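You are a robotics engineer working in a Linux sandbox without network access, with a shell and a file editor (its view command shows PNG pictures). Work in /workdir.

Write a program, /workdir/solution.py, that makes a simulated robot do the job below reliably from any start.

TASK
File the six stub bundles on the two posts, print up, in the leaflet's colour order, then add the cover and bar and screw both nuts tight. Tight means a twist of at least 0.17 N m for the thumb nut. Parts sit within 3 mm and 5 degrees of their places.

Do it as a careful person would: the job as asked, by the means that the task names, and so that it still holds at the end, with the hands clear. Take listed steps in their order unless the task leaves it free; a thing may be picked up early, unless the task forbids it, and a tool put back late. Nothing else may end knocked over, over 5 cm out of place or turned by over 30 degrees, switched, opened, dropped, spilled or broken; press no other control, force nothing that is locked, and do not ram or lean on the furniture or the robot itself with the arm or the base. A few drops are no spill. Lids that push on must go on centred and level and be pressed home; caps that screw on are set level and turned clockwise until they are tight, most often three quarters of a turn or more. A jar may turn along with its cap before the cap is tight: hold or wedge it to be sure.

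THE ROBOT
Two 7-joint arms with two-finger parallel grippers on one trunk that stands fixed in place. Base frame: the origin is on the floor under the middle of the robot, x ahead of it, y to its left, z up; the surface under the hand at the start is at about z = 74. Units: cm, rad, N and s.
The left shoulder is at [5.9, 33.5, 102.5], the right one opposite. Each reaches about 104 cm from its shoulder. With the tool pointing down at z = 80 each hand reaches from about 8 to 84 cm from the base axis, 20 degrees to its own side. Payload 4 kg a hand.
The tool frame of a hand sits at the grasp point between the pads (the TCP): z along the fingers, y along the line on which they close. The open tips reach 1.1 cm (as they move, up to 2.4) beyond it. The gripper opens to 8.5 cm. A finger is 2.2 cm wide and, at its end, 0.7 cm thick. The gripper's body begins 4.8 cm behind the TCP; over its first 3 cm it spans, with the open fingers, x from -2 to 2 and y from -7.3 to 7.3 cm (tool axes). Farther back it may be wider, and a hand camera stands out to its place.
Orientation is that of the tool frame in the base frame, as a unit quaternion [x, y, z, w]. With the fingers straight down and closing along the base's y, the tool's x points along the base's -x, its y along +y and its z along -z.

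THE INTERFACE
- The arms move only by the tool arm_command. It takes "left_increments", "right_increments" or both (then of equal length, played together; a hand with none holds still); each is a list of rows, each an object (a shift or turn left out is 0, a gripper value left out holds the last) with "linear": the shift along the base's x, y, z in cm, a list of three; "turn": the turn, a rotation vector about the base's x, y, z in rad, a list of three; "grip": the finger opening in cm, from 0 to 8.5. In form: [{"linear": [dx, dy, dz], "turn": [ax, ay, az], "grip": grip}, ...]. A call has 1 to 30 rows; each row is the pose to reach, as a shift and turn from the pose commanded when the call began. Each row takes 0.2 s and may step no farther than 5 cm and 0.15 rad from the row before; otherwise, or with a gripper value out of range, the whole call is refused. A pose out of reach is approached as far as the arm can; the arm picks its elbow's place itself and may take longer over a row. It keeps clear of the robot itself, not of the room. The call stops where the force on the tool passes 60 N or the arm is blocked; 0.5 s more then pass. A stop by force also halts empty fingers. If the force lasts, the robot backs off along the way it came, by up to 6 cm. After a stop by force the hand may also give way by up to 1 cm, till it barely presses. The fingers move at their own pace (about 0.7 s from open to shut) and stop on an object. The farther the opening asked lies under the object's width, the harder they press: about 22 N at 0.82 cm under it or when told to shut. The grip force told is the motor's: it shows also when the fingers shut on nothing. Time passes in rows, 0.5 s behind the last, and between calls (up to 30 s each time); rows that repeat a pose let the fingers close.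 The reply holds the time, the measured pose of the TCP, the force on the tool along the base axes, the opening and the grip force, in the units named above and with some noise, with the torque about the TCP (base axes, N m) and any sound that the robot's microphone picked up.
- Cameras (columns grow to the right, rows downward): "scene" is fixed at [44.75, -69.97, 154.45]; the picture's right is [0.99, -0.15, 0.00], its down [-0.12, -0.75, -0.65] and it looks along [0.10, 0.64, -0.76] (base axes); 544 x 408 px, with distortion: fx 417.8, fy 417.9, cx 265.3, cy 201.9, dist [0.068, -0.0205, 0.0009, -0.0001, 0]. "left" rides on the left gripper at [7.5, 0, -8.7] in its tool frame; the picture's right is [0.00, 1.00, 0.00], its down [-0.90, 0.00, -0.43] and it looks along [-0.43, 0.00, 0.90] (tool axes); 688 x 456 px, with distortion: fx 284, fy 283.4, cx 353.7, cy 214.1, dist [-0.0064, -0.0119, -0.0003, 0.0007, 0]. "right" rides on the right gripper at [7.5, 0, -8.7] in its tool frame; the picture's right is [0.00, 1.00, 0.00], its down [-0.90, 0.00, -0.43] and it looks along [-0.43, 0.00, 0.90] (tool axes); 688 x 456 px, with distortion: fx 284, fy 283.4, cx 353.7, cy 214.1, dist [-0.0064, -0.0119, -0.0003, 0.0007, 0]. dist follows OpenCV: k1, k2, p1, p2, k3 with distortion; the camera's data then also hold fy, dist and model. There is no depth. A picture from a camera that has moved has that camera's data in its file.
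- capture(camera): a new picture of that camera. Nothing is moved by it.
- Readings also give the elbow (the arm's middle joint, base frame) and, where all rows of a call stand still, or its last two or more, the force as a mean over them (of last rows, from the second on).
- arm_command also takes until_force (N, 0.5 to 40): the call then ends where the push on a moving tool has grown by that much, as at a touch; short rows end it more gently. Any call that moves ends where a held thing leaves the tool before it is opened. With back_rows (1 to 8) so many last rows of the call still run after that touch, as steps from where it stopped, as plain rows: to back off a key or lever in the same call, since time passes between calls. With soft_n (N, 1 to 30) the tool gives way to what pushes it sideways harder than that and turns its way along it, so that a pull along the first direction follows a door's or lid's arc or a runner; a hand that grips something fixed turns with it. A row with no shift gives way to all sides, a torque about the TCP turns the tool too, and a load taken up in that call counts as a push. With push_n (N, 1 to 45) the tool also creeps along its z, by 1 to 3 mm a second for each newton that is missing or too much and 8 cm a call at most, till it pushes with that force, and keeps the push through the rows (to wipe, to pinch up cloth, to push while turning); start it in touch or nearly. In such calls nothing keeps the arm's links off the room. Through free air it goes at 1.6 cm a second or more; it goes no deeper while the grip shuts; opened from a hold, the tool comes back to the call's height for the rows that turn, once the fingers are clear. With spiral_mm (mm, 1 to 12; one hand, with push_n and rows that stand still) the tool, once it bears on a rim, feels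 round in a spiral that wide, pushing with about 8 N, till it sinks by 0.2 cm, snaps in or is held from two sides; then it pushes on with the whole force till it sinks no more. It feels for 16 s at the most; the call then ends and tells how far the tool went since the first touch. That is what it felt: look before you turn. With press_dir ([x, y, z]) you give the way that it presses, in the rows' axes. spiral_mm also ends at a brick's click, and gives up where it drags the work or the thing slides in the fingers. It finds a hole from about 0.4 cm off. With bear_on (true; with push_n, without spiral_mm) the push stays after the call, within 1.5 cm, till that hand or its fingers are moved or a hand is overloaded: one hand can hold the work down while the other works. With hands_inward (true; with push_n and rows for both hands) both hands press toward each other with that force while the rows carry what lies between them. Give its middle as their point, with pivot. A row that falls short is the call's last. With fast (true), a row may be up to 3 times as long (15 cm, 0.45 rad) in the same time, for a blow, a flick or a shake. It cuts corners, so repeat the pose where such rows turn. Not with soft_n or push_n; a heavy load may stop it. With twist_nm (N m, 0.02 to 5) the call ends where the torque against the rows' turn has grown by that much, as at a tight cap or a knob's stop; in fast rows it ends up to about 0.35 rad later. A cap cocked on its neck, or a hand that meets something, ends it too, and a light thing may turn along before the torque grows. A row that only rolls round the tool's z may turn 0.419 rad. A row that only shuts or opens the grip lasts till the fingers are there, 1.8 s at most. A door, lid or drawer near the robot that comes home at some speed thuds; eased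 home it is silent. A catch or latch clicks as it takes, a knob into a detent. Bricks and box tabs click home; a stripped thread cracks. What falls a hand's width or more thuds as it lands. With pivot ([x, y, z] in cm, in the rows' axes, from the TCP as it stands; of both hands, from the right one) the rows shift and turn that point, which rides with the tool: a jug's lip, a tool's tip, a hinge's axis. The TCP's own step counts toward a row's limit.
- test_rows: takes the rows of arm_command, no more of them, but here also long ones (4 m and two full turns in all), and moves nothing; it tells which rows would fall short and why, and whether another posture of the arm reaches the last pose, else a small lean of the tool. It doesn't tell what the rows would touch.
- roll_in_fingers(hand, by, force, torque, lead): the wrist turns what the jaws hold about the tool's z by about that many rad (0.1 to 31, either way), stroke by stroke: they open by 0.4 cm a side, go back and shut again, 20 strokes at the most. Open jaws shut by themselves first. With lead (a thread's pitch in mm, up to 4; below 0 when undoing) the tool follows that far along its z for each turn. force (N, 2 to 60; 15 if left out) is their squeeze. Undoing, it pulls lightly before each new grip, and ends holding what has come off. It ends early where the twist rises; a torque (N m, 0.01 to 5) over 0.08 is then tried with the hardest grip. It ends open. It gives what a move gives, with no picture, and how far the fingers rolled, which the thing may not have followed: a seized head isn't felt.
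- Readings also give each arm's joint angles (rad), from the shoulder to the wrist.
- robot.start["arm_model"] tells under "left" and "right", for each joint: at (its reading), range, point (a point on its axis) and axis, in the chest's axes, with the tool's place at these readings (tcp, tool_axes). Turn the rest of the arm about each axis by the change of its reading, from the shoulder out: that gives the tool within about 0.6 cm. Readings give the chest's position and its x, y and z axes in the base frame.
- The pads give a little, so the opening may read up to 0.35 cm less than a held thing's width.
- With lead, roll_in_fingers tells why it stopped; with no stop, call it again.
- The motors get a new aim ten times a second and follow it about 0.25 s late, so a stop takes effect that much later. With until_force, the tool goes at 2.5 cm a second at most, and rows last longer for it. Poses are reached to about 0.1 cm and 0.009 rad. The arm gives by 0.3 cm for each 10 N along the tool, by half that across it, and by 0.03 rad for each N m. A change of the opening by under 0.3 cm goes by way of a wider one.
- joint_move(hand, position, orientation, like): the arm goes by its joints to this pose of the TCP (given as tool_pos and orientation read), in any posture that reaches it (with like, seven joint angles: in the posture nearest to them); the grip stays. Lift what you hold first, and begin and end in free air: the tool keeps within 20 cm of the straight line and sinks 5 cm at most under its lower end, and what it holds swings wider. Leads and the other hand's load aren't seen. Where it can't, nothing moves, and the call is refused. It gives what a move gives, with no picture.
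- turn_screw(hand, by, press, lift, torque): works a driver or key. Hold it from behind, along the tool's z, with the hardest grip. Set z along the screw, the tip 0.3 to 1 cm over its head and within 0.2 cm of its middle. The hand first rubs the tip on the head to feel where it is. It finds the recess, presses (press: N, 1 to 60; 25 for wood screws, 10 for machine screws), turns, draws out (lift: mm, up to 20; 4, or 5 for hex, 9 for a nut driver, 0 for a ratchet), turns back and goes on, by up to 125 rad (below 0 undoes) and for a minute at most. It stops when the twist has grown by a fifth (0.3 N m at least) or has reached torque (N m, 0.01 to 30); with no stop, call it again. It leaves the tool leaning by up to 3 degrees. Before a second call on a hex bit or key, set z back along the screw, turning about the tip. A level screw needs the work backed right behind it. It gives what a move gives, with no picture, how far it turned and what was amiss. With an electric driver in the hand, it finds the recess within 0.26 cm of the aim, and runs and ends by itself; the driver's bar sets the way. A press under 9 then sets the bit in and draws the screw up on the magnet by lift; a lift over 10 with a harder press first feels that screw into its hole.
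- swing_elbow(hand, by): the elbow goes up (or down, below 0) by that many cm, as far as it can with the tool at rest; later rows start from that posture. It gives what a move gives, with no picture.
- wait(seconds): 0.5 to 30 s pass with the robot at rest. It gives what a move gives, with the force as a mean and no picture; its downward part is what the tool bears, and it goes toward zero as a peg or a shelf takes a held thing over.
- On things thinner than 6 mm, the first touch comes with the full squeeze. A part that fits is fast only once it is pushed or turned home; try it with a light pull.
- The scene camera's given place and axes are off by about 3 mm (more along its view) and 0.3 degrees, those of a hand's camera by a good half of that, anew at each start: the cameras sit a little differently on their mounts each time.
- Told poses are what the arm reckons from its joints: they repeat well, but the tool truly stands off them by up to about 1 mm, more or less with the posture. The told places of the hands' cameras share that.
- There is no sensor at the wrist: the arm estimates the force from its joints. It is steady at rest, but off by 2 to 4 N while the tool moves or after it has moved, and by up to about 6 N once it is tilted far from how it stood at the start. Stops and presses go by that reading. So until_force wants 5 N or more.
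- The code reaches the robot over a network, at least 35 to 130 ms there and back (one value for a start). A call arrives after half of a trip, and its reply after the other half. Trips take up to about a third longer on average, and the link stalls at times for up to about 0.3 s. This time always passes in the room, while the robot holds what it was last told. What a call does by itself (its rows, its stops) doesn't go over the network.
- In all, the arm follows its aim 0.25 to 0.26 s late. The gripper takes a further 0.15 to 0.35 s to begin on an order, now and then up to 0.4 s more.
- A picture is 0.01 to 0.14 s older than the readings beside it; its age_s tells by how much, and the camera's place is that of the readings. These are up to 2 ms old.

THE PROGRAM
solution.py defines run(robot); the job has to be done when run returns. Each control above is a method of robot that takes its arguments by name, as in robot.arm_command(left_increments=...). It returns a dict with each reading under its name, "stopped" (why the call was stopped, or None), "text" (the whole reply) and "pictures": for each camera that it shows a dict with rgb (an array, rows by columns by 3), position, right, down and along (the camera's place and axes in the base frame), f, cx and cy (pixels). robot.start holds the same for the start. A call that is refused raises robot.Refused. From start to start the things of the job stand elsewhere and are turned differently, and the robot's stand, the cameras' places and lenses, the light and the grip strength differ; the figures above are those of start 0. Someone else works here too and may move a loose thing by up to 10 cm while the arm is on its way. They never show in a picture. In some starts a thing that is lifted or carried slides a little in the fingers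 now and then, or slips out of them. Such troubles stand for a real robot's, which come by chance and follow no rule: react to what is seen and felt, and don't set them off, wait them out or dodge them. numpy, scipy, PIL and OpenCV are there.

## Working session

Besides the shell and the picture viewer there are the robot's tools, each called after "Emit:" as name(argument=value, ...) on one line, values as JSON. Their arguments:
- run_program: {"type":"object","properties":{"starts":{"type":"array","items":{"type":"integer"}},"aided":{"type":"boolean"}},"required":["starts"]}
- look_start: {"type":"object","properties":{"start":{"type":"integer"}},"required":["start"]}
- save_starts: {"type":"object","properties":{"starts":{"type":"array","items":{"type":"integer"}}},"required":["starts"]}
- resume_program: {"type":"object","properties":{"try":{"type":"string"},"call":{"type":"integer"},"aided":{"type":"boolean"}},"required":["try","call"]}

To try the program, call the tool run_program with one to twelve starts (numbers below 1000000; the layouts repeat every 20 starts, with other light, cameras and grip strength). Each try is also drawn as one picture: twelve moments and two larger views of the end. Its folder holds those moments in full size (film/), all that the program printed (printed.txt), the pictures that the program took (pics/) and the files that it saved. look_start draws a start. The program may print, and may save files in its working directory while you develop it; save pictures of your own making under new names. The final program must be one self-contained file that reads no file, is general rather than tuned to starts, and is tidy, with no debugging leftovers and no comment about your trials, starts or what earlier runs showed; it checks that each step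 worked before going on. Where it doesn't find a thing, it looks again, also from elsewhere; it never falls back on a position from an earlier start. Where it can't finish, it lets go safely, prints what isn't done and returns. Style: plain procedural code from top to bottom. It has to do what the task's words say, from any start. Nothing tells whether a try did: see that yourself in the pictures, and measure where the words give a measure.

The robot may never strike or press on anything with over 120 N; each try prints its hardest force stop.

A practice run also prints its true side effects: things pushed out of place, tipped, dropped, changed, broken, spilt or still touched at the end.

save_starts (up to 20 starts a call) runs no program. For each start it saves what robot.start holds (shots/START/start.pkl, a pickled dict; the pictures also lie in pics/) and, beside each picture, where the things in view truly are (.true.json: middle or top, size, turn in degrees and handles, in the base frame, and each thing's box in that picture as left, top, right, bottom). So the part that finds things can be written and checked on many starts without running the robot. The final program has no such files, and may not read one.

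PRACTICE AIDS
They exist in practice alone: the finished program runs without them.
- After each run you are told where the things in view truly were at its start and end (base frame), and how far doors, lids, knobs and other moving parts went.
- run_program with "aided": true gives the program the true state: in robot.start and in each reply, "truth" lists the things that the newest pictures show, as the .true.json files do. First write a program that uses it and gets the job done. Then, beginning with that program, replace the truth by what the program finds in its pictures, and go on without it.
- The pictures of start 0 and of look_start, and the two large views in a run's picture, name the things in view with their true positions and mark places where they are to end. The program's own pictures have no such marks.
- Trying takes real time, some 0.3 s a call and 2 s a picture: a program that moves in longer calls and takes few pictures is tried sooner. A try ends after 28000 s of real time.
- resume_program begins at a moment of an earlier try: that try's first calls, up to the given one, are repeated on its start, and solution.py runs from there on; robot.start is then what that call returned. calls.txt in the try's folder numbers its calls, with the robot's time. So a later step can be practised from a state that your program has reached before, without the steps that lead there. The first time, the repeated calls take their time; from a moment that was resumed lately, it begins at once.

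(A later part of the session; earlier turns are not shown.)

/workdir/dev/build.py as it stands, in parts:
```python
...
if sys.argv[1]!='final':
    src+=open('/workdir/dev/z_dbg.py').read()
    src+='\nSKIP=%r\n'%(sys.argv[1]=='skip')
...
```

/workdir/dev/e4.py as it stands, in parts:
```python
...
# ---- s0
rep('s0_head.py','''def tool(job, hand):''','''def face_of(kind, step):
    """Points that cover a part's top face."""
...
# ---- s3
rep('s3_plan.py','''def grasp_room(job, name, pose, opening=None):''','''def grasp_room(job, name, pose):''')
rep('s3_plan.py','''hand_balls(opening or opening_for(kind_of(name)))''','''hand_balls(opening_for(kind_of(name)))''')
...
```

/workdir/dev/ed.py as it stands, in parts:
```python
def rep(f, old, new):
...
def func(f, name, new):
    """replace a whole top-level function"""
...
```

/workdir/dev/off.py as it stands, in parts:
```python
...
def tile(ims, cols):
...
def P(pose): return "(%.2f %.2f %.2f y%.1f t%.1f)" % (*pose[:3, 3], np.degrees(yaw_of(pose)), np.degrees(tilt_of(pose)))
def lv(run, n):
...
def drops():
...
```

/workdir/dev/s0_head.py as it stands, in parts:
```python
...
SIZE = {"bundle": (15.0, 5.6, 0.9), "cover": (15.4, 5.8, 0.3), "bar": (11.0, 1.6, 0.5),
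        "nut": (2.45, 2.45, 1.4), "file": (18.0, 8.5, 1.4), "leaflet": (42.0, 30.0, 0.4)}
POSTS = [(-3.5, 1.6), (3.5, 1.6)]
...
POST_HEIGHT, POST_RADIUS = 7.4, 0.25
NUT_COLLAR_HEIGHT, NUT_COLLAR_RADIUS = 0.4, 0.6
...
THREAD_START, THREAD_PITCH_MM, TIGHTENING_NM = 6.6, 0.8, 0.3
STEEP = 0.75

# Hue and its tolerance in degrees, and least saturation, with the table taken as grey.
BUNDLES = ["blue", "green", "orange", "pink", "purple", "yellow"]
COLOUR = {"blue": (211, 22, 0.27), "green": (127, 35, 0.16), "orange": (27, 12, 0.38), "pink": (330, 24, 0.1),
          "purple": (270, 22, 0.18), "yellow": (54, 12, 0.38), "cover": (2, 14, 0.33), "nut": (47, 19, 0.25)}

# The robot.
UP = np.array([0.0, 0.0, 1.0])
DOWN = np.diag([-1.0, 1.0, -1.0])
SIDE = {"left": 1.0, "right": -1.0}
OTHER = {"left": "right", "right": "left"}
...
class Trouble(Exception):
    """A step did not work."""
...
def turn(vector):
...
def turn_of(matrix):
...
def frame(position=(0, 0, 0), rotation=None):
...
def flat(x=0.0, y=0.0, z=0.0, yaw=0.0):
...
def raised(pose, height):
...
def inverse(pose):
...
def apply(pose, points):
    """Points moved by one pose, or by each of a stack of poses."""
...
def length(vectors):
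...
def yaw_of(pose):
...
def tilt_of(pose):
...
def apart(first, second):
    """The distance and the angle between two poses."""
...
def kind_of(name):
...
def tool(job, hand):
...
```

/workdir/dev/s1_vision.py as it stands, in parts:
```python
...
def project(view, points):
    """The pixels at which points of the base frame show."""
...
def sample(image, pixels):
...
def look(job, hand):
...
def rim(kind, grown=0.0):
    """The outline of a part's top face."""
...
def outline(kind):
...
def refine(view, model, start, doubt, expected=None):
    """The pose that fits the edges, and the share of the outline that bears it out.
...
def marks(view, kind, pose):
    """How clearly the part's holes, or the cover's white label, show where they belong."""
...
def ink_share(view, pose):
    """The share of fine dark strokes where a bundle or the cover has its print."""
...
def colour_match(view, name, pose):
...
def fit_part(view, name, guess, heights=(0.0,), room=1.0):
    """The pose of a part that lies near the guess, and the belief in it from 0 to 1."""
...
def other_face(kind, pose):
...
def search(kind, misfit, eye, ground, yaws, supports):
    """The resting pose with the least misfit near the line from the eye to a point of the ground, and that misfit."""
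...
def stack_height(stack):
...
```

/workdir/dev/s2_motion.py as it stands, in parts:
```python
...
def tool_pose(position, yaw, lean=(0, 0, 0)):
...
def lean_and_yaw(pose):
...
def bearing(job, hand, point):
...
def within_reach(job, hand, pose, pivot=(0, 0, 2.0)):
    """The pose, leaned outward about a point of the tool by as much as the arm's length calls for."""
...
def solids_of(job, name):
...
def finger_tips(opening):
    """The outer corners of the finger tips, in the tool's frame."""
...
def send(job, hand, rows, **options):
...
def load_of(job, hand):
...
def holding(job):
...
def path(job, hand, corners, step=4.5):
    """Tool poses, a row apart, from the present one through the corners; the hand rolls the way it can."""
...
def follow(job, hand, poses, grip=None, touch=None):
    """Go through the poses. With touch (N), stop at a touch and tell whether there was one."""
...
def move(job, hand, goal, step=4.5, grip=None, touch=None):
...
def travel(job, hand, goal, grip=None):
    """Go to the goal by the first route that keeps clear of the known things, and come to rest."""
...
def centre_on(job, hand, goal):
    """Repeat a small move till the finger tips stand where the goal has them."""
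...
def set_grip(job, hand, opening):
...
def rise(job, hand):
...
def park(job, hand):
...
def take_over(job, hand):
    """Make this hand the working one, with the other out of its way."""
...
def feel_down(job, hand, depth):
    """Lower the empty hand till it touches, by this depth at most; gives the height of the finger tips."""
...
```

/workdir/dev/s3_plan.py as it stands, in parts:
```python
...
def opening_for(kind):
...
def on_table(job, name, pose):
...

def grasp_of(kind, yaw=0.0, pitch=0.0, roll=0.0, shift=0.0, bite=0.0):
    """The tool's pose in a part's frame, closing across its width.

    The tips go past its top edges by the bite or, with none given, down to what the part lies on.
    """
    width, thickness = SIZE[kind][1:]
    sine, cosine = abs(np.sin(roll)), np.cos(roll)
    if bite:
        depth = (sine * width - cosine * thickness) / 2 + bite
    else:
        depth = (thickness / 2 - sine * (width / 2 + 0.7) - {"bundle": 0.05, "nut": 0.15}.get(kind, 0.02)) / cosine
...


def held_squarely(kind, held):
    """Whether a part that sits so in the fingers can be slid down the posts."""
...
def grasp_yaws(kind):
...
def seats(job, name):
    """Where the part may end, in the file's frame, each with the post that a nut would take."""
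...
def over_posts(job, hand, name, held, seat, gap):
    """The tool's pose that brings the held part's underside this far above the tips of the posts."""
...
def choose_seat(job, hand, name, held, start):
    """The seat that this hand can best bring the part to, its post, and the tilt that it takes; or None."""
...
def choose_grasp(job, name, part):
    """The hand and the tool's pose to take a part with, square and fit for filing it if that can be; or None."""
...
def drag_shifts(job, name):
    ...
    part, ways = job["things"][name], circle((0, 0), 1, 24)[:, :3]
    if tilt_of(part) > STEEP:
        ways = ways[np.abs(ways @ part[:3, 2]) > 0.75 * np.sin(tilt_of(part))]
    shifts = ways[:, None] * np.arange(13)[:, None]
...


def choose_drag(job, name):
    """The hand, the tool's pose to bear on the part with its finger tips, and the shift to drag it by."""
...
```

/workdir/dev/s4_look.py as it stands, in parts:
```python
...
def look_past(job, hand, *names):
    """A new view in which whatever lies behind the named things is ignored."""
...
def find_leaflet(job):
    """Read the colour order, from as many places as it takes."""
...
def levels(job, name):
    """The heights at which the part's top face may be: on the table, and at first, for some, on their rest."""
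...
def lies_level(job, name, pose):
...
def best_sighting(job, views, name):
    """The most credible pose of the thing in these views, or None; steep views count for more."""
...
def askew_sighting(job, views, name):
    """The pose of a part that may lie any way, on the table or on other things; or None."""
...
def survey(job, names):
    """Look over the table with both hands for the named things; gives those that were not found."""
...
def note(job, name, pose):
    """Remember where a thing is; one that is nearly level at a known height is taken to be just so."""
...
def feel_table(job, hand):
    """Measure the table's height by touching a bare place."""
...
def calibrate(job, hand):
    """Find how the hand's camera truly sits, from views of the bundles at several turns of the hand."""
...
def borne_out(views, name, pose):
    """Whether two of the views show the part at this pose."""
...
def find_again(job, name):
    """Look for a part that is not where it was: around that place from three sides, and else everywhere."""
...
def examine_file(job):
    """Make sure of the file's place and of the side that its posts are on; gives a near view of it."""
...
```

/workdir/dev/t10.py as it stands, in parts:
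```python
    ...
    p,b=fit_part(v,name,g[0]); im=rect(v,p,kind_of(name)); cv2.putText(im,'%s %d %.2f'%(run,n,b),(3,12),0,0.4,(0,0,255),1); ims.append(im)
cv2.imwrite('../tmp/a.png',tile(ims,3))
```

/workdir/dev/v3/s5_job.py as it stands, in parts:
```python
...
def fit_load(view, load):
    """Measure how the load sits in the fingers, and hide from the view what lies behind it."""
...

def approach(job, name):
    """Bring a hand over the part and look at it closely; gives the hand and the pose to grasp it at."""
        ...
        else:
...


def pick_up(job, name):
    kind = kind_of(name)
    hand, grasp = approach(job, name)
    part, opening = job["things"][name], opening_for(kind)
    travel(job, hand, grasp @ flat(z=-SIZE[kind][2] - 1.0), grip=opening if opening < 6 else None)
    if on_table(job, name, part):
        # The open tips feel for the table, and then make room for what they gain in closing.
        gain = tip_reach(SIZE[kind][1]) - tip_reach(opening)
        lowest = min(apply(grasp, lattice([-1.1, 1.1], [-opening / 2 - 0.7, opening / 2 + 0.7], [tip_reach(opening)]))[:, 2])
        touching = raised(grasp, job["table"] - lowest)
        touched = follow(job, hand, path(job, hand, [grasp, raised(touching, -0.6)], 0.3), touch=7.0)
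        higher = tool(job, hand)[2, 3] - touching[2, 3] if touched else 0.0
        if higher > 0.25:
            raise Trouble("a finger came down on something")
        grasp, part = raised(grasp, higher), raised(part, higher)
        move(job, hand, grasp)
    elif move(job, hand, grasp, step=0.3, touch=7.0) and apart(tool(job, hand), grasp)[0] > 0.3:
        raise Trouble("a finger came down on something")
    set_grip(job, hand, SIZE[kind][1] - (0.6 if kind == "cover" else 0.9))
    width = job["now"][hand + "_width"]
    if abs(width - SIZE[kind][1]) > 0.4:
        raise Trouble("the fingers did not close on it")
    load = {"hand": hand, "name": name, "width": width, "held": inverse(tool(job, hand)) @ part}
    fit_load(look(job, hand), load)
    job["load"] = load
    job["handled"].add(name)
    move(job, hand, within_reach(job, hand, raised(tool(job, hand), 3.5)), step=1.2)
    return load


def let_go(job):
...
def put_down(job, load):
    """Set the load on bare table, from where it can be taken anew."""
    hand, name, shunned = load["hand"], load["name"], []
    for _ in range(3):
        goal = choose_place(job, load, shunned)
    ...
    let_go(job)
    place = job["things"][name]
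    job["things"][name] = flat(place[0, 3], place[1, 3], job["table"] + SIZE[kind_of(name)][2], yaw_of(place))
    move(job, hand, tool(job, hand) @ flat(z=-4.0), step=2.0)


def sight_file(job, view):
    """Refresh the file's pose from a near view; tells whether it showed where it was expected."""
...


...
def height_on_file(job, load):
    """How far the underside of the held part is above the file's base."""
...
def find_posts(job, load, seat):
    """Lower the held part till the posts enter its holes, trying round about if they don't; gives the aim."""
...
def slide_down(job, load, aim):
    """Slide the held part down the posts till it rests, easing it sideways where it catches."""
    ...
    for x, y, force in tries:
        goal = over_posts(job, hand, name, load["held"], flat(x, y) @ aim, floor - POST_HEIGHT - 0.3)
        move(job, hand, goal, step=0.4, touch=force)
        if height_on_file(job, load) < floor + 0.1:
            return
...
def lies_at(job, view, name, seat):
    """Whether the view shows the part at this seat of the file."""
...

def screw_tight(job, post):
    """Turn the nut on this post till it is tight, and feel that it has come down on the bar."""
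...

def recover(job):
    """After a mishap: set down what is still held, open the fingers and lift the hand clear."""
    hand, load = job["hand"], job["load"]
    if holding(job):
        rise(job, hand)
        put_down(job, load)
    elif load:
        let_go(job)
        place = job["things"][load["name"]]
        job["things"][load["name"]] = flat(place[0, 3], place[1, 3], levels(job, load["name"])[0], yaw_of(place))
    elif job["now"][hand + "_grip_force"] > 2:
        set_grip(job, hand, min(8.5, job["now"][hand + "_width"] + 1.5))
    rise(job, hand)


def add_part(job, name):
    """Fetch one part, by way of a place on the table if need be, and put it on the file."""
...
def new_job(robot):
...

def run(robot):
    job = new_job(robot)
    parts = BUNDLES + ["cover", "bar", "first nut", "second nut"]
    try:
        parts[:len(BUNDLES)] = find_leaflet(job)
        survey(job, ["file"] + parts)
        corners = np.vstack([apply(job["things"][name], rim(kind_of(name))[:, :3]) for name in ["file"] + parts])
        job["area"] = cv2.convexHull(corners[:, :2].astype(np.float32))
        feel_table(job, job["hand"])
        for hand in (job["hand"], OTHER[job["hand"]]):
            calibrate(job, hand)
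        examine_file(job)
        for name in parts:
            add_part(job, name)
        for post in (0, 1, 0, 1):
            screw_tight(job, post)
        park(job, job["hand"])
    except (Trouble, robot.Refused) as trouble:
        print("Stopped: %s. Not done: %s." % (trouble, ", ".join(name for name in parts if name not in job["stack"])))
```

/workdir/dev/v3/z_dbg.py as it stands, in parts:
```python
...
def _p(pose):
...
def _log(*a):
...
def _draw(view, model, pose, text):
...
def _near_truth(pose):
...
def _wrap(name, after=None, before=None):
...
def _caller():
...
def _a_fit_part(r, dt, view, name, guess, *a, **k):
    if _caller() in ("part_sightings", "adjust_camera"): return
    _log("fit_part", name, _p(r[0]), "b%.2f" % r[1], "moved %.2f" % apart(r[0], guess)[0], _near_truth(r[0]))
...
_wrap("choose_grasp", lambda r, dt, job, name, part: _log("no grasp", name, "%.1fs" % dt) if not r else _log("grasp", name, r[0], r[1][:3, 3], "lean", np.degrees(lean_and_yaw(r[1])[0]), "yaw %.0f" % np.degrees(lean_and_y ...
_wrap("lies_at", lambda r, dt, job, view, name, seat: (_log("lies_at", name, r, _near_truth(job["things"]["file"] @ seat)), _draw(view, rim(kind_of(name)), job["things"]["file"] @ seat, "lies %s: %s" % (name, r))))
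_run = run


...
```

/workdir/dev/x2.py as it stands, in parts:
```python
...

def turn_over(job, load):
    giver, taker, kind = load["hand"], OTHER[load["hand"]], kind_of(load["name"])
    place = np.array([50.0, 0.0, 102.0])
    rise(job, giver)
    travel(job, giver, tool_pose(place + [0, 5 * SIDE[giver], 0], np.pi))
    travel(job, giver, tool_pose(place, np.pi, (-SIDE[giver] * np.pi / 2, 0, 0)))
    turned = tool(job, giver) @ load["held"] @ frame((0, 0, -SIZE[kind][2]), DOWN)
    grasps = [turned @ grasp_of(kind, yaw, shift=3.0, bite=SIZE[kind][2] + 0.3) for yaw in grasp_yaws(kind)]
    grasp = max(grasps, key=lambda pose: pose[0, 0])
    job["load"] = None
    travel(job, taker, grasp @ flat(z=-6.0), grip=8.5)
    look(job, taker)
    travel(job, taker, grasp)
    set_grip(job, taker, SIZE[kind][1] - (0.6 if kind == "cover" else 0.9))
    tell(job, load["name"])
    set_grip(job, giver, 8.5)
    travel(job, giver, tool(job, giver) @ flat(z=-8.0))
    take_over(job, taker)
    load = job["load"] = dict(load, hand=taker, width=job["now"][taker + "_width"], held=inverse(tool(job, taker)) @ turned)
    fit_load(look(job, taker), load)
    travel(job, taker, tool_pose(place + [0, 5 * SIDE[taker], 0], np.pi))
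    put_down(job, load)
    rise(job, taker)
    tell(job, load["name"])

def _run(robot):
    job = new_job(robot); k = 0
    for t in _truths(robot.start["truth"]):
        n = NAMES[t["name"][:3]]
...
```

```bash
cd /workdir/dev; cat > e5.py <<'E'
from ed import *
rep('s0_head.py','STEEP = 0.75\n','')
rep('s3_plan.py','''def grasp_of(kind,''','''def on_edge(name, pose):
    return tilt_of(pose) > 0.75 and (kind_of(name) == "nut" or abs(pose[2, 1]) > abs(pose[2, 0]))


def grasp_of(kind,''')
s=open('s3_plan.py').read().replace('if tilt_of(part) > STEEP:','if on_edge(name, part):'); open('s3_plan.py','w').write(s+'\n')
func('s5_job.py','sight_file','')
func('s5_job.py','approach','''
def drag_clear(job, name):
    """Draw a part to a freer place, with the finger tips bearing on it, and see how it lies then."""
    hand, pose, shift = choose_drag(job, name)
    take_over(job, hand)
    travel(job, hand, raised(pose, 2.5), grip=1.0)
    feel_down(job, hand, 3.5)
    shares = np.linspace(0, 1, int(length(shift) / 0.5) + 1)[1:]
    send(job, hand, [{"linear": (share * shift).tolist()} for share in shares], push_n=8.0, press_dir=[0, 0, -1])
    job["aim"][hand] = tool(job, hand)
    job["things"][name] = frame(shift) @ job["things"][name]
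    job["handled"].add(name)
    rise(job, hand)
    find_again(job, name)


def approach(job, name):
    """Bring a hand over the part; gives the hand, the pose to grasp at and, if the part lies level, a near view."""
    view = None
    for _ in range(8):
        part = job["things"][name]
        choice = choose_grasp(job, name, part)
        if choice is None:
            drag_clear(job, name)
            view = None
            continue
        hand, grasp = choice
        if view and hand == job["hand"]:
            return hand, grasp, view
        take_over(job, hand)
        over = within_reach(job, hand, grasp @ flat(z=-6.0), (0, 0, 8.0))
        travel(job, hand, over, grip=max(6.0, opening_for(kind_of(name))))
        if not lies_level(job, name, part):
            return hand, grasp, None
        view = look_past(job, hand, "leaflet", "file")
        pose, belief = fit_part(view, name, part, [level - part[2, 3] for level in levels(job, name)], room=1.5)
        if belief > 0.55:
            note(job, name, pose)
        else:
            find_again(job, name)
            view = None
    raise Trouble("it could not be made out from near by")


def lies_overturned(job, hand, name, grasp, view):
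    """Whether the part lies with its print down, or a nut that has been handled with its collar up."""
    kind, part = kind_of(name), job["things"][name]
    if kind in ("bundle", "cover"):
        return ink_share(view, part) < 0.025
    if kind == "bar" or name not in job["handled"]:
        return False
    # The tips pass by a collar and come down on the wider head.
    travel(job, hand, raised(grasp, 2.4), grip=1.7)
    centre_on(job, hand, raised(grasp, 1.8))
    felt = feel_down(job, hand, 1.4)
    move(job, hand, raised(grasp, 2.4))
    return felt < part[2, 3] - NUT_COLLAR_HEIGHT / 2


def close_on(job, hand, name, part):
    """Shut the fingers on the part that is at this pose; gives the load."""
    kind = kind_of(name)
    set_grip(job, hand, SIZE[kind][1] - (0.6 if kind == "cover" else 0.9))
    width = job["now"][hand + "_width"]
    if abs(width - SIZE[kind][1]) > 0.4:
        raise Trouble("the fingers did not close on it")
    return {"hand": hand, "name": name, "width": width, "held": inverse(tool(job, hand)) @ part}
''')
func('s5_job.py','pick_up','''
def pick_up(job, name):
    """Grasp the part and lift it; gives the load, whether it is held squarely, and whether it is overturned."""
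    kind = kind_of(name)
    hand, grasp, view = approach(job, name)
    part, opening = job["things"][name], opening_for(kind)
    square = lies_level(job, name, part) and held_squarely(kind, inverse(grasp) @ part)
    overturned = square and lies_overturned(job, hand, name, grasp, view)
    travel(job, hand, grasp @ flat(z=-SIZE[kind][2] - 1.0), grip=opening if opening < 6 else None)
    if on_table(job, name, part):
        # The open tips feel for the table, and then make room for what they gain in closing.
        touching = raised(grasp, job["table"] - apply(grasp, finger_tips(opening))[:, 2].min())
        touched = follow(job, hand, path(job, hand, [grasp, raised(touching, -0.6)], 0.3), touch=7.0)
        higher = tool(job, hand)[2, 3] - touching[2, 3] if touched else 0.0
        if higher > 0.25:
            raise Trouble("a finger came down on something")
        part = raised(part, higher)
        move(job, hand, raised(grasp, higher + NUT_COLLAR_HEIGHT * (overturned and kind == "nut")))
    elif move(job, hand, grasp, step=0.3, touch=7.0) and apart(tool(job, hand), grasp)[0] > 0.3:
        raise Trouble("a finger came down on something")
    load = close_on(job, hand, name, part)
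    if square and not overturned:
        fit_load(look(job, hand), load)
    job["load"] = load
    job["handled"].add(name)
    move(job, hand, within_reach(job, hand, raised(tool(job, hand), 3.5)), step=1.2)
    if not square:
        rise(job, hand)
    return load, square and held_squarely(kind, load["held"]), overturned
''')
func('s5_job.py','let_go','''
def turn_over(job, load):
    """Pass the load to the other hand, which takes it from its other face; gives the new load."""
    giver, taker, kind = load["hand"], OTHER[load["hand"]], kind_of(load["name"])
    place = np.array([50.0, 0.0, job["table"] + 21])
    travel(job, giver, tool_pose(place + [0, 5 * SIDE[giver], 0], np.pi))
    travel(job, giver, tool_pose(place, np.pi, (-SIDE[giver] * np.pi / 2, 0, 0)))
    turned = other_face(kind, tool(job, giver) @ load["held"])
    # A nut is taken crosswise, by the half of its head that stands out; a plate beside the giver's fingers.
    shift, bite, axis = (0.0, 0.5, 2) if kind == "nut" else (3.3, SIZE[kind][2] + 0.3, 0)
    grasp = max((turned @ grasp_of(kind, yaw, shift=shift, bite=bite) for yaw in grasp_yaws(kind)), key=lambda pose: pose[axis, 0])
    travel(job, taker, grasp @ flat(z=-6.0), grip=min(8.5, opening_for(kind) + 1.5))
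    travel(job, taker, grasp)
    job["load"], job["hand"] = close_on(job, taker, load["name"], turned), taker
    set_grip(job, giver, 8.5)
    travel(job, giver, tool(job, giver) @ flat(z=-8.0))
    park(job, giver)
    travel(job, taker, tool_pose(place + [0, 5 * SIDE[taker], 0], np.pi))
    return job["load"]


def let_go(job):
    """Open the fingers; till more is known, the part is taken to lie on the table below them."""
    load, job["load"] = job["load"], None
    place = tool(job, load["hand"]) @ load["held"]
    job["things"][load["name"]] = flat(*place[:2, 3], levels(job, load["name"])[0], yaw_of(place))
    set_grip(job, load["hand"], opening_for(kind_of(load["name"])))
''')
rep('s5_job.py','''    place = job["things"][name]
    job["things"][name] = flat(place[0, 3], place[1, 3], job["table"] + SIZE[kind_of(name)][2], yaw_of(place))
''','')
rep('s5_job.py','''    hand, name, shunned = load["hand"], load["name"], []
''','''    hand, shunned = load["hand"], []
''')
rep('s5_job.py','''        goal = over_posts(job, hand, name, load["held"], flat(x, y) @ aim, floor - POST_HEIGHT - 0.3)
        move(job, hand, goal, step=0.4, touch=force)
''','''        eased, goal = (over_posts(job, hand, name, load["held"], flat(x, y) @ aim, height - POST_HEIGHT)
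                       for height in (height_on_file(job, load) + 0.25, floor - 0.3))
        if x or y:
            move(job, hand, eased)
        move(job, hand, goal, step=0.4, touch=force)
''')
func('s5_job.py','screw_tight','''
def count_if_filed(job, view, name):
    """Enter the part in the stack if the view shows it on the posts; tells whether it does."""
    for seat, post in seats(job, name):
        if lies_at(job, view, name, seat):
            del job["things"][name]
            job["stack"].append(name)
            job["nutted"] |= {post} - {None}
            return True
    return False


def screw_down(job, post):
    """Turn the nut on this post; tells whether it withstood the torque and is felt to be down on the bar."""
    seat = (*POSTS[post], stack_height(job["stack"]) + SIZE["nut"][2])
    point = apply(job["things"]["file"], seat)
    hand = min(SIDE, key=lambda side: max(70, length((point - job["shoulder"][side])[:2])) + 0.5 * (side != job["hand"]))
    take_over(job, hand)
    yaw = bearing(job, hand, point) + np.pi
    travel(job, hand, within_reach(job, hand, tool_pose(point + 6 * UP, yaw)), grip=6.0)
    if not sight_file(job, look(job, hand)):
        raise Trouble("the file is not where it was")
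    point = apply(job["things"]["file"], seat)
    grasp = within_reach(job, hand, flat(*point, yaw) @ raised(grasp_of("nut"), 0.15))
    travel(job, hand, raised(grasp, 2.5), grip=opening_for("nut"))
    start = raised(grasp, 0.0 if post in job["tight"] else 0.45)
    if move(job, hand, start, step=0.4, touch=8.0):
        raise Trouble("a finger came down on something")
    centre_on(job, hand, start)
    for _ in range(4):
        job["now"] = job["robot"].roll_in_fingers(hand=hand, by=31.0, lead=THREAD_PITCH_MM, torque=TIGHTENING_NM)
        job["aim"][hand] = tool(job, hand)
        if job["now"]["stopped"] or job["aim"][hand][2, 3] < grasp[2, 3] - 0.15:
            break
    twisted = "torque asked for" in (job["now"]["stopped"] or "")
    move(job, hand, raised(grasp, 2.2))
    set_grip(job, hand, 1.0)
    down = abs(feel_down(job, hand, 1.7) - point[2]) < 0.2
    rise(job, hand)
    return twisted and down


# ---------------------------------------------------------------- the job
''')
func('s5_job.py','recover','''
def recover(job):
    """After a mishap: open the fingers that hold no load, lift the hand clear, and set down what is still held."""
    if job["load"] and not holding(job):
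        let_go(job)
    for hand in SIDE:
        if not load_of(job, hand) and job["now"][hand + "_grip_force"] > 2:
            set_grip(job, hand, min(8.5, job["now"][hand + "_width"] + 1.5))
    rise(job, job["hand"])
    park(job, OTHER[job["hand"]])
    if job["load"]:
        put_down(job, job["load"])
''')
rep('s5_job.py','the job\n\n\ndef recover','the job\n\ndef recover')
func('s5_job.py','add_part','''
def carry(job, name):
    """Take the part to the file or, if it isn't held as that needs, to a handier place; tells whether it is filed."""
    load, square, overturned = pick_up(job, name)
    hand = load["hand"]
    choice = square and not overturned and choose_seat(job, hand, name, load["held"], tool(job, hand))
    if not choice:
        put_down(job, turn_over(job, load) if overturned else load)
        return False
    slide_down(job, load, find_posts(job, load, choice[0]))
    let_go(job)
    rise(job, hand)
    if not count_if_filed(job, look(job, hand), name):
        raise Trouble("it does not lie on the file")
    return True


def add_part(job, name):
    """Put one part on the file. The more mishaps follow each other, the more is done before the next go."""
    mishaps = 0
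    for _ in range(24):
        try:
            if mishaps:
                recover(job)
                if count_if_filed(job, examine_file(job), name):
                    return
                if mishaps % 3 == 0:
                    survey(job, [other for other in PARTS if other in job["things"] and other != name])
                find_again(job, name)
                if mishaps > 2 and mishaps % 2 == 0:
                    drag_clear(job, name)
            if carry(job, name):
                return
            mishaps = 0
        except (Trouble, job["robot"].Refused) as trouble:
            print("%s: %s" % (name, trouble))
            mishaps += 1
            if mishaps > 9:
                break
    raise Trouble("%s could not be put on the file" % name)


def screw_tight(job, post):
    for again in range(5):
        try:
            if again:
                recover(job)
                examine_file(job)
            if screw_down(job, post):
                job["tight"].add(post)
                return
        except (Trouble, job["robot"].Refused) as trouble:
            print("tightening: %s" % trouble)
    job["tight"].discard(post)
    raise Trouble("a nut did not come tight")


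def stand_back(job):
    """Empty the hands, if need be by lowering the load where it is, and take them out of the way."""
    for again in range(3):
        try:
            if again and holding(job):
                move(job, job["hand"], raised(tool(job, job["hand"]), -30), step=0.5, touch=7.0)
                let_go(job)
            recover(job)
            return park(job, job["hand"])
        except (Trouble, job["robot"].Refused) as trouble:
            print("standing back: %s" % trouble)
''')
func('s5_job.py','run','''
def run(robot):
    job = new_job(robot)
    try:
        order = find_leaflet(job)
        missing = survey(job, ["file"] + PARTS)
        if missing:
            raise Trouble("not found: " + ", ".join(missing))
        corners = np.vstack([apply(job["things"][name], rim(kind_of(name))[:, :3]) for name in ["file"] + PARTS])
        job["area"] = cv2.convexHull(corners[:, :2].astype(np.float32))
        feel_table(job, job["hand"])
        for hand in (job["hand"], OTHER[job["hand"]]):
            calibrate(job, hand)
        examine_file(job)
        for name in order + PARTS[len(order):]:
            add_part(job, name)
        # Tightening one nut eases the other, so each gets a second turn.
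        for post in (0, 1, 0, 1):
            screw_tight(job, post)
        print("Filed %s, the cover and the bar; both nuts are tight." % ", ".join(order))
    except (Trouble, robot.Refused) as trouble:
        print("Stopped: %s. Not on the file: %s. Nuts not tight: %d." % (
            trouble, ", ".join(name for name in PARTS if name not in job["stack"]) or "nothing", 2 - len(job["tight"])))
    stand_back(job)
''')
rep('s0_head.py','''# Hue and its tolerance in degrees, and least saturation, with the table taken as grey.
BUNDLES = ["blue", "green", "orange", "pink", "purple", "yellow"]
''','''BUNDLES = ["blue", "green", "orange", "pink", "purple", "yellow"]
PARTS = BUNDLES + ["cover", "bar", "first nut", "second nut"]

# Hue and its tolerance in degrees, and least saturation, with the table taken as grey.
''')
rep('z_dbg.py','''_run = run
''','''_wrap("ink_share", lambda r, dt, *a: _log("ink %.3f" % r))
_wrap("feel_down", lambda r, dt, *a: _log("felt %.2f" % r, _caller()))
_wrap("borne_out", lambda r, dt, *a: _log("borne_out", r))
_wrap("choose_drag", lambda r, dt, job, name: _log("DRAG", name, r[0], r[1][:3, 3], r[2], "%.1fs" % dt))
_wrap("turn_over", before=lambda job, load: _log("TURN OVER", load["name"]))
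_wrap("askew_sighting", lambda r, dt, job, views, name: (_log("ASKEW", name, r is not None and (_p(r), _near_truth(r)), "%.1fs" % dt), [_draw(v, outline(kind_of(name)), r, "askew %s" % name) for v in views[:3] if r is not None]))
_run = run
''')
rep('z_dbg.py','("part_sightings", "adjust_camera")','("part_sightings", "adjust_camera", "borne_out", "<listcomp>")')
rep('z_dbg.py','''_wrap("lies_at", lambda r, dt, job, view, name, seat: (''','''_wrap("lies_at", lambda r, dt, job, view, name, seat: (r or abs(yaw_of(seat)) < 0.01) and (''')
E
python e5.py && python build.py dev
cat > t11.py <<'E'
exec(open('off.py').read())
import re
L=[('009_start3',14,'yellow'),('009_start3',41,'yellow'),('009_start3',44,'cover'),('009_start3',71,'cover'),('009_start0',95,'green')]
for f in sorted(glob.glob(f'../runs/00[89]*/o*_part_*.jpg')):
    m=re.search(r'runs/(\w+)/.*_c(\d+)_part_(\w+)',f)
    if m[3] in BUNDLES+['cover']: L.append((m[1],int(m[2]),m[3]))
out=[]
for run,n,name in L:
    job,h,v=lv(run,n); job['handled']=set(); job['nutted']=set(); p=best_sighting(job,[v],name)
    out.append('%s:%s'%(name[:3],'-' if p is None else '%.2f/%.2f'%(ink_share(v,p),marks(v,kind_of(name),p))))
print(' '.join(out))
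E
python t11.py &
cat > t9.py <<'E'
exec(open('off.py').read())
for run,n,name,tr in drops():
    if sys.argv[1:] and kind_of(name) not in sys.argv[1:]: continue
    vs=[]
    for k in (4,2):
        job,h,v=lv(run,n+k); v['solids']=solids_of(job,'leaflet')+solids_of(job,'file'); vs.append(v)
    vs=vs[::-1]; job['nutted']=set(); t=time.time(); kind=kind_of(name)
    p=best_sighting(job,vs,name); how='flat'
    if p is None or not borne_out(vs,name,p): p=askew_sighting(job,vs,name); how='askew'
    o='%s %s %s | %s %s %.0fs'%(run[4:],name,tr[tr.index('['):tr.rindex('[')],how,p is not None and P(p@flat(z=-SIZE[kind][2]/2)),time.time()-t)
    if p is not None:
        note(job,name,p); t=time.time(); c=choose_grasp(job,name,job['things'][name])
        if c: held=inverse(c[1])@job['things'][name]; o+=' grasp lean %s slant %s shift %.1f'%(np.degrees(lean_and_yaw(c[1])[0])[:2].round(),np.degrees(turn_of(held@frame(rotation=DOWN))).round(),inverse(held)[0,3])
        o+=' %.0fs'%(time.time()-t); t=time.time()
        try: d=choose_drag(job,name); o+=' drag %s %.0fs'%(d[2][:2],time.time()-t)
        except Trouble as e: o+=' NO DRAG'
    print(o)
E
python t9.py; wait
```

```text
1824 lines
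yel:0.26/0.82 yel:0.00/0.88 cov:0.08/1.84 cov:0.00/0.93 gre:0.00/0.70 blu:0.30/0.82 yel:0.30/0.85 yel:0.29/0.87 yel:0.27/0.82 ora:0.24/0.85 blu:0.28/0.80 blu:0.33/0.74 yel:0.28/0.74 yel:0.29/0.79 ora:0.23/0.76 gre:0.28/0.77 gre:0.32/0.70 pin:0.29/0.67 pin:0.30/0.69 pur:0.25/0.84 pur:0.26/0.87 cov:0.06/1.83 cov:0.07/1.82 cov:0.07/1.82 cov:0.07/1.85 cov:0.06/1.84 cov:0.08/1.94 blu:0.30/0.73 yel:0.27/0.74 ora:0.22/0.82 gre:0.31/0.76 gre:0.29/0.75 pin:0.28/0.73 pur:0.26/0.76 cov:0.08/1.88 cov:0.07/1.92 blu:0.31/0.81 yel:0.28/0.80 ora:0.23/0.79 gre:0.27/0.78 pin:0.25/0.78 pur:0.26/0.76 cov:0.08/1.83 blu:0.26/0.80 yel:0.27/0.77 yel:0.28/0.78 ora:0.20/0.76 ora:0.23/0.75 gre:0.29/0.74 pin:0.27/0.80 pur:0.26/0.83 cov:0.08/1.84 blu:0.30/0.83 yel:0.28/0.73 ora:0.23/0.82 gre:0.27/0.79 pin:0.26/0.74 pur:0.27/0.78 cov:0.06/1.85 blu:0.32/0.83 yel:0.29/0.85 yel:0.29/0.75 ora:0.24/0.75 gre:0.32/0.80 pin:0.30/0.69 pur:0.29/0.75 cov:0.09/1.89 cov:0.07/1.92 blu:0.33/0.82 yel:0.26/0.82 cov:0.08/1.84 blu:0.32/0.71 yel:0.28/0.79 ora:0.23/0.71 gre:0.32/0.80 pin:0.29/0.67 pur:0.28/0.72 cov:0.08/1.90 cov:0.08/1.90
start0 green [44.7, -5.2, 74.4] -160.0 180  | flat (44.61 -4.97 74.45 y20.3 t0.0) 0s 3s drag [-0.78 -2.9 ] 0s
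start0 pink [57.3, -6.2, 75.4] 8.0 10  | askew (57.34 -6.03 75.46 y8.4 t12.4) 1s grasp lean [-12.   1.] slant [ -0.   0. 180.] shift -0.0 0s drag [7.79 4.5 ] 0s
start0 purple [44.4, 9.6, 75.2] 19.0 16  | flat (44.32 9.62 74.77 y19.2 t0.0) 0s 4s drag [-0.78  2.9 ] 0s
start0 cover [64.2, 17.9, 74.1] -118.0 0  | flat (64.10 17.96 74.15 y-117.5 t0.0) 0s grasp lean [ 0. -0.] slant [0. 0. 0.] shift -0.0 0s drag [-1.5  2.6] 0s
start0 bar [56.8, 4.3, 74.8] -93.0 90  | askew (45.36 6.20 76.78 y-160.9 t88.6) 24s 10s NO DRAG
start0 first nut [58.9, 5.1, 74.7] -148.0 0  | askew False 2s
start16 green [40.9, -11.0, 76.9] 172.0 18  | askew (40.66 -11.03 76.89 y-6.7 t19.4) 1s grasp lean [ -9. -14.] slant [  5.   0. 180.] shift -0.0 0s drag [-1.81  6.76] 0s
start16 pink [60.1, -34.2, 75.6] -152.0 8  | askew (60.04 -34.28 75.76 y27.7 t8.2) 1s grasp lean [-5.  6.] slant [ -0.   0. 180.] shift 0.0 0s drag [ 5.66 -5.66] 1s
start16 purple [53.7, -17.8, 75.3] -125.0 17  | flat (53.72 -17.79 74.75 y-124.6 t0.0) 0s 4s drag [4. 0.] 0s
start16 cover [60.1, 3.9, 74.1] -93.0 0  | flat (59.97 4.00 74.04 y-93.3 t0.0) 0s grasp lean [ 0. -0.] slant [  0.   0. 180.] shift 0.0 0s drag [-1.5  2.6] 0s
start16 bar [57.0, -6.1, 74.2] -24.0 180  | flat (56.82 -5.96 74.28 y155.7 t0.0) 2s grasp lean [ 3. 14.] slant [ 3. 14. -0.] shift 0.1 0s drag [ 7.79 -4.5 ] 0s
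start16 first nut [59.9, -22.0, 74.7] -163.0 0  | flat (59.95 -22.03 74.66 y-0.3 t0.0) 0s grasp lean [ 0. -0.] slant [  0.   0. 180.] shift -0.0 0s drag [3. 0.] 0s
start7 green [69.5, -7.7, 75.3] 79.0 10  | askew (69.56 -7.86 75.32 y78.6 t11.4) 1s grasp lean [11.  9.] slant [-16.  -0. 179.] shift 2.3 1s drag [ 2.85 10.63] 0s
start7 pink [62.2, -18.1, 75.7] -5.0 10  | askew (62.30 -18.22 75.82 y-5.0 t10.6) 1s grasp lean [-8.  7.] slant [ -0.  -0. 180.] shift 4.4 1s drag [-3.  0.] 0s
start7 purple [54.2, -10.0, 76.8] 9.0 19  | askew (54.17 -10.19 76.92 y8.5 t21.1) 1s grasp lean [  3. -21.] slant [  0.   0. 180.] shift 0.0 0s drag [-6.  0.] 0s
start7 cover [60.1, 16.1, 74.1] -98.0 0  | flat (59.90 15.96 74.16 y-98.3 t0.1) 0s grasp lean [ 0. -0.] slant [  0.   0. 180.] shift 0.0 0s drag [-1.5  2.6] 0s
start7 bar [59.0, 7.4, 74.5] -174.0 165  | askew (58.94 7.35 74.37 y6.1 t3.0) 13s grasp lean [-1.  7.] slant [ 16.   0. 179.] shift 3.9 9s drag [-10.63  -2.85] 0s
start7 first nut [45.9, -19.6, 74.7] 38.0 180  | askew (45.81 -19.72 74.56 y-92.8 t3.0) 1s grasp lean [1. 3.] slant [   0.   -0. -150.] shift 0.0 0s drag [-1.5  2.6] 0s
start13 green [69.1, -4.5, 75.3] -143.0 8  | flat (69.04 -4.66 75.13 y-142.6 t0.1) 0s grasp lean [-0.  0.] slant [-0.  0. -0.] shift -2.2 0s drag [ 2.   -3.46] 0s
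start13 pink [66.0, -26.8, 75.1] -95.0 14  | flat (65.87 -26.68 74.48 y-94.5 t0.0) 0s grasp lean [ 0. -0.] slant [0. 0. 0.] shift -0.0 0s drag [4. 0.] 1s
start13 cover [62.2, 25.9, 74.1] -83.0 0  | flat (62.03 25.94 74.15 y-82.7 t0.1) 0s grasp lean [ 0. -0.] slant [  0.   0. 180.] shift 0.0 0s drag [-1.5  2.6] 0s
start13 bar [71.4, 10.3, 75.5] -110.0 13  | askew (71.23 10.31 75.66 y69.9 t13.7) 13s grasp lean [-13.   5.] slant [ -0.  -0. 180.] shift 0.0 0s drag [3.5  6.06] 1s
start13 first nut [62.6, -17.4, 74.7] -85.0 0  | flat (62.52 -17.43 74.68 y3.0 t0.0) 0s grasp lean [ 0. -0.] slant [ -0.  -0. -90.] shift 0.0 0s drag [-1.5  2.6] 0s
start19 green [66.9, -7.5, 75.6] 87.0 25  | askew (66.82 -7.36 75.60 y87.7 t26.9) 0s 8s drag [ 3.54 -3.54] 0s
start19 cover [47.9, 18.1, 74.1] -92.0 0  | flat (47.98 18.02 74.22 y-91.6 t0.0) 0s grasp lean [ 0. -0.] slant [  0.   0. 180.] shift 0.0 0s drag [2.12 2.12] 0s
start19 bar [60.9, 3.8, 76.4] -89.0 23  | askew (60.96 3.67 76.49 y90.7 t24.4) 9s grasp lean [-24.  -0.] slant [  0.  -0. 180.] shift 0.0 0s drag [-3.   5.2] 0s
start19 second nut [64.6, -21.5, 74.7] -53.0 180  | askew (64.49 -21.44 74.57 y-17.5 t3.1) 1s grasp lean [-3. -1.] slant [   0.   -0. -120.] shift -0.0 0s drag [ 2.12 -2.12] 0s
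```

```bash
cd /workdir/dev; cat > t12.py <<'E'
exec(open('off.py').read())
ims=[]
for run,n,name,tr in drops():
    if kind_of(name)!='nut' and (run,name)!=('009_start0','bar'): continue
    c=np.array(eval(tr[tr.index('['):tr.index(']')+1]))
    for k in (2,4):
        job,h,v=lv(run,n+k); v['solids']=solids_of(job,'leaflet')+solids_of(job,'file')
        if 'nut' in name:
            p,b=fit_part(v,name,flat(c[0],c[1],75.4)); s=refine(v,outline('nut'),p,[1.0, 1.0, 0.25, 0.005, 0.005, 0.2])[1]
            print(run,tr,P(p),'b%.2f s%.2f m%.2f c%.2f'%(b,s,marks(v,'nut',p),colour_match(v,name,p)), np.median(sample(v['hsv'],project(v,apply(p,rim('nut',-0.35)[:,:3]))),0))
        u,w=project(v,c).astype(int); r=30 if 'nut' in name else 70
        im=np.pad(v['lens']['rgb'][:,:,::-1],((r,r),(r,r),(0,0)))[w:w+2*r,u:u+2*r]
        ims.append(cv2.resize(im,(280,280),interpolation=cv2.INTER_CUBIC))
cv2.imwrite('../tmp/a.png',tile(ims,4))
E
python t12.py
```

```text
009_start0 thumb nut [58.9, 5.1, 74.7] -148.0 0 [74.0, 75.4] (58.89 5.29 75.45 y0.1 t0.0) b1.00 s1.00 m0.52 c1.00 [41.89  0.72  1.51]
009_start0 thumb nut [58.9, 5.1, 74.7] -148.0 0 [74.0, 75.4] (58.88 5.33 75.47 y2.1 t0.0) b0.00 s1.00 m0.20 c0.00 [228.4    0.03   1.66]
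009_start16 thumb nut [59.9, -22.0, 74.7] -163.0 0 [74.0, 75.4] (59.96 -22.03 75.36 y-0.5 t0.0) b1.00 s1.00 m0.68 c1.00 [40.09  0.72  0.91]
009_start16 thumb nut [59.9, -22.0, 74.7] -163.0 0 [74.0, 75.4] (59.93 -22.01 75.35 y-0.1 t0.0) b1.00 s1.00 m0.64 c1.00 [38.35  0.74  1.1 ]
009_start7 thumb nut [45.9, -19.6, 74.7] 38.0 180 [74.0, 75.4] (45.90 -19.78 75.38 y3.6 t0.0) b0.92 s0.90 m0.57 c1.00 [39.3   0.77  0.71]
009_start7 thumb nut [45.9, -19.6, 74.7] 38.0 180 [74.0, 75.4] (45.99 -19.84 75.36 y0.5 t0.0) b0.55 s0.81 m0.13 c0.86 [54.94  0.45  1.73]
009_start13 thumb nut [62.6, -17.4, 74.7] -85.0 0 [74.0, 75.4] (62.53 -17.42 75.39 y-2.1 t0.0) b0.96 s0.94 m0.76 c1.00 [41.64  0.7   0.83]
009_start13 thumb nut [62.6, -17.4, 74.7] -85.0 0 [74.0, 75.4] (62.46 -17.45 75.35 y0.8 t0.0) b1.00 s1.00 m0.64 c1.00 [37.92  0.77  1.3 ]
009_start19 thumb nut [64.6, -21.5, 74.7] -53.0 180 [74.0, 75.4] (64.59 -21.36 75.37 y0.3 t0.0) b0.90 s0.90 m0.57 c1.00 [40.57  0.75  0.79]
009_start19 thumb nut [64.6, -21.5, 74.7] -53.0 180 [74.0, 75.4] (64.80 -21.32 75.37 y-0.0 t0.0) b0.00 s0.85 m-0.03 c1.00 [37.82  0.78  0.99]
```

View /workdir/tmp/a.png

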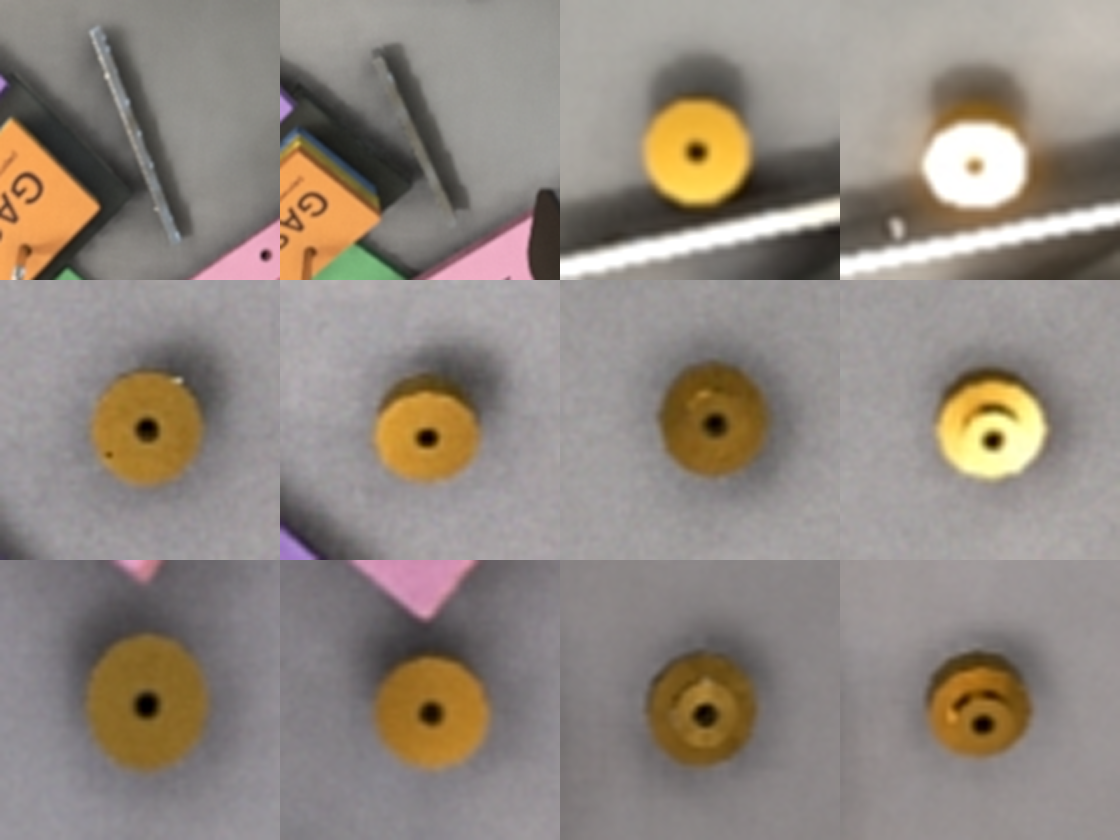

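```bash
cd /workdir/dev; ls; grep -n "refine(" s*.py z_dbg.py; grep -n "def borne_out" -A22 s4_look.py
```

```text
ba0.py
base.py
build.py
dbg.py
e1.py
e2.py
e3.py
e4.py
e5.py
ed.py
geo.py
mont.py
off.py
old_base.py
part.sh
s0_head.py
s1_vision.py
s2_motion.py
s3_plan.py
s4_look.py
s5_job.py
show.sh
t1.py
t10.py
t11.py
t12.py
t2.py
t3.py
t4.py
t4.sh
t5.py
t6.py
t7.py
t8.py
t9.py
v1
v2
v3
x1.py
x2.py
z_dbg.py
s1_vision.py:167:def refine(view, model, start, doubt, expected=None):
s1_vision.py:230:        pose = refine(view, rim(kind), pose, doubt)[0]
s1_vision.py:232:    pose, support = refine(view, model, pose, doubt)
s1_vision.py:409:    pose, support = max((refine(view, model, start, [1.0, 1.0, 0.05, 0.001, 0.001, 0.2])
s1_vision.py:411:    return refine(view, file_outline(view, pose, stack), pose, [0.1, 0.1, 0.03, 0.001, 0.001, 0.015])[0], support
s1_vision.py:441:    pose = refine(view, rim("leaflet"), pose, [0.5, 0.5, 0.5, 0.03, 0.03, 0.03])[0]
s5_job.py:7:    pose, support = refine(view, model, best_match(view, model, nudged(expected, lattice(
s5_job.py:13:        slid, slid_support = refine(view, model, slid, [0.5, 0.2, 0.3, 0.05, 0.1, 0.03])
s5_job.py:235:    pose, support = refine(view, model, start, [0.3, 0.3, 0.1, 0.01, 0.01, 0.05], expected)
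190:def borne_out(views, name, pose):
191-    """Whether two of the views show the part at this pose."""
192-    fits = [fit_part(view, name, pose, room=0.3) for view in views]
193-    return sum(belief > 0.7 and length((fit - pose)[:2, 3]) < 0.3 for fit, belief in fits) >= 2
194-
195-
196-def find_again(job, name):
197-    """Look for a part that is not where it was: around that place from three sides, and else everywhere."""
198-    for _ in range(3):
199-        before = job["things"][name]
200-        views = [look_at(job, name, spot) for spot in ((6, 0, 18), (3, 13, 16), (3, -13, 16))]
201-        pose = best_sighting(job, views, name)
202-        if pose is None or not borne_out(views, name, pose):
203-            pose = askew_sighting(job, views, name)
204-        if pose is not None:
205-            note(job, name, pose)
206-            if lies_level(job, name, pose) or apart(pose, before)[0] < 7:
207-                return
208-        elif survey(job, [name]):
209-            break
210-    raise Trouble("it is nowhere to be seen")
211-
212-
```

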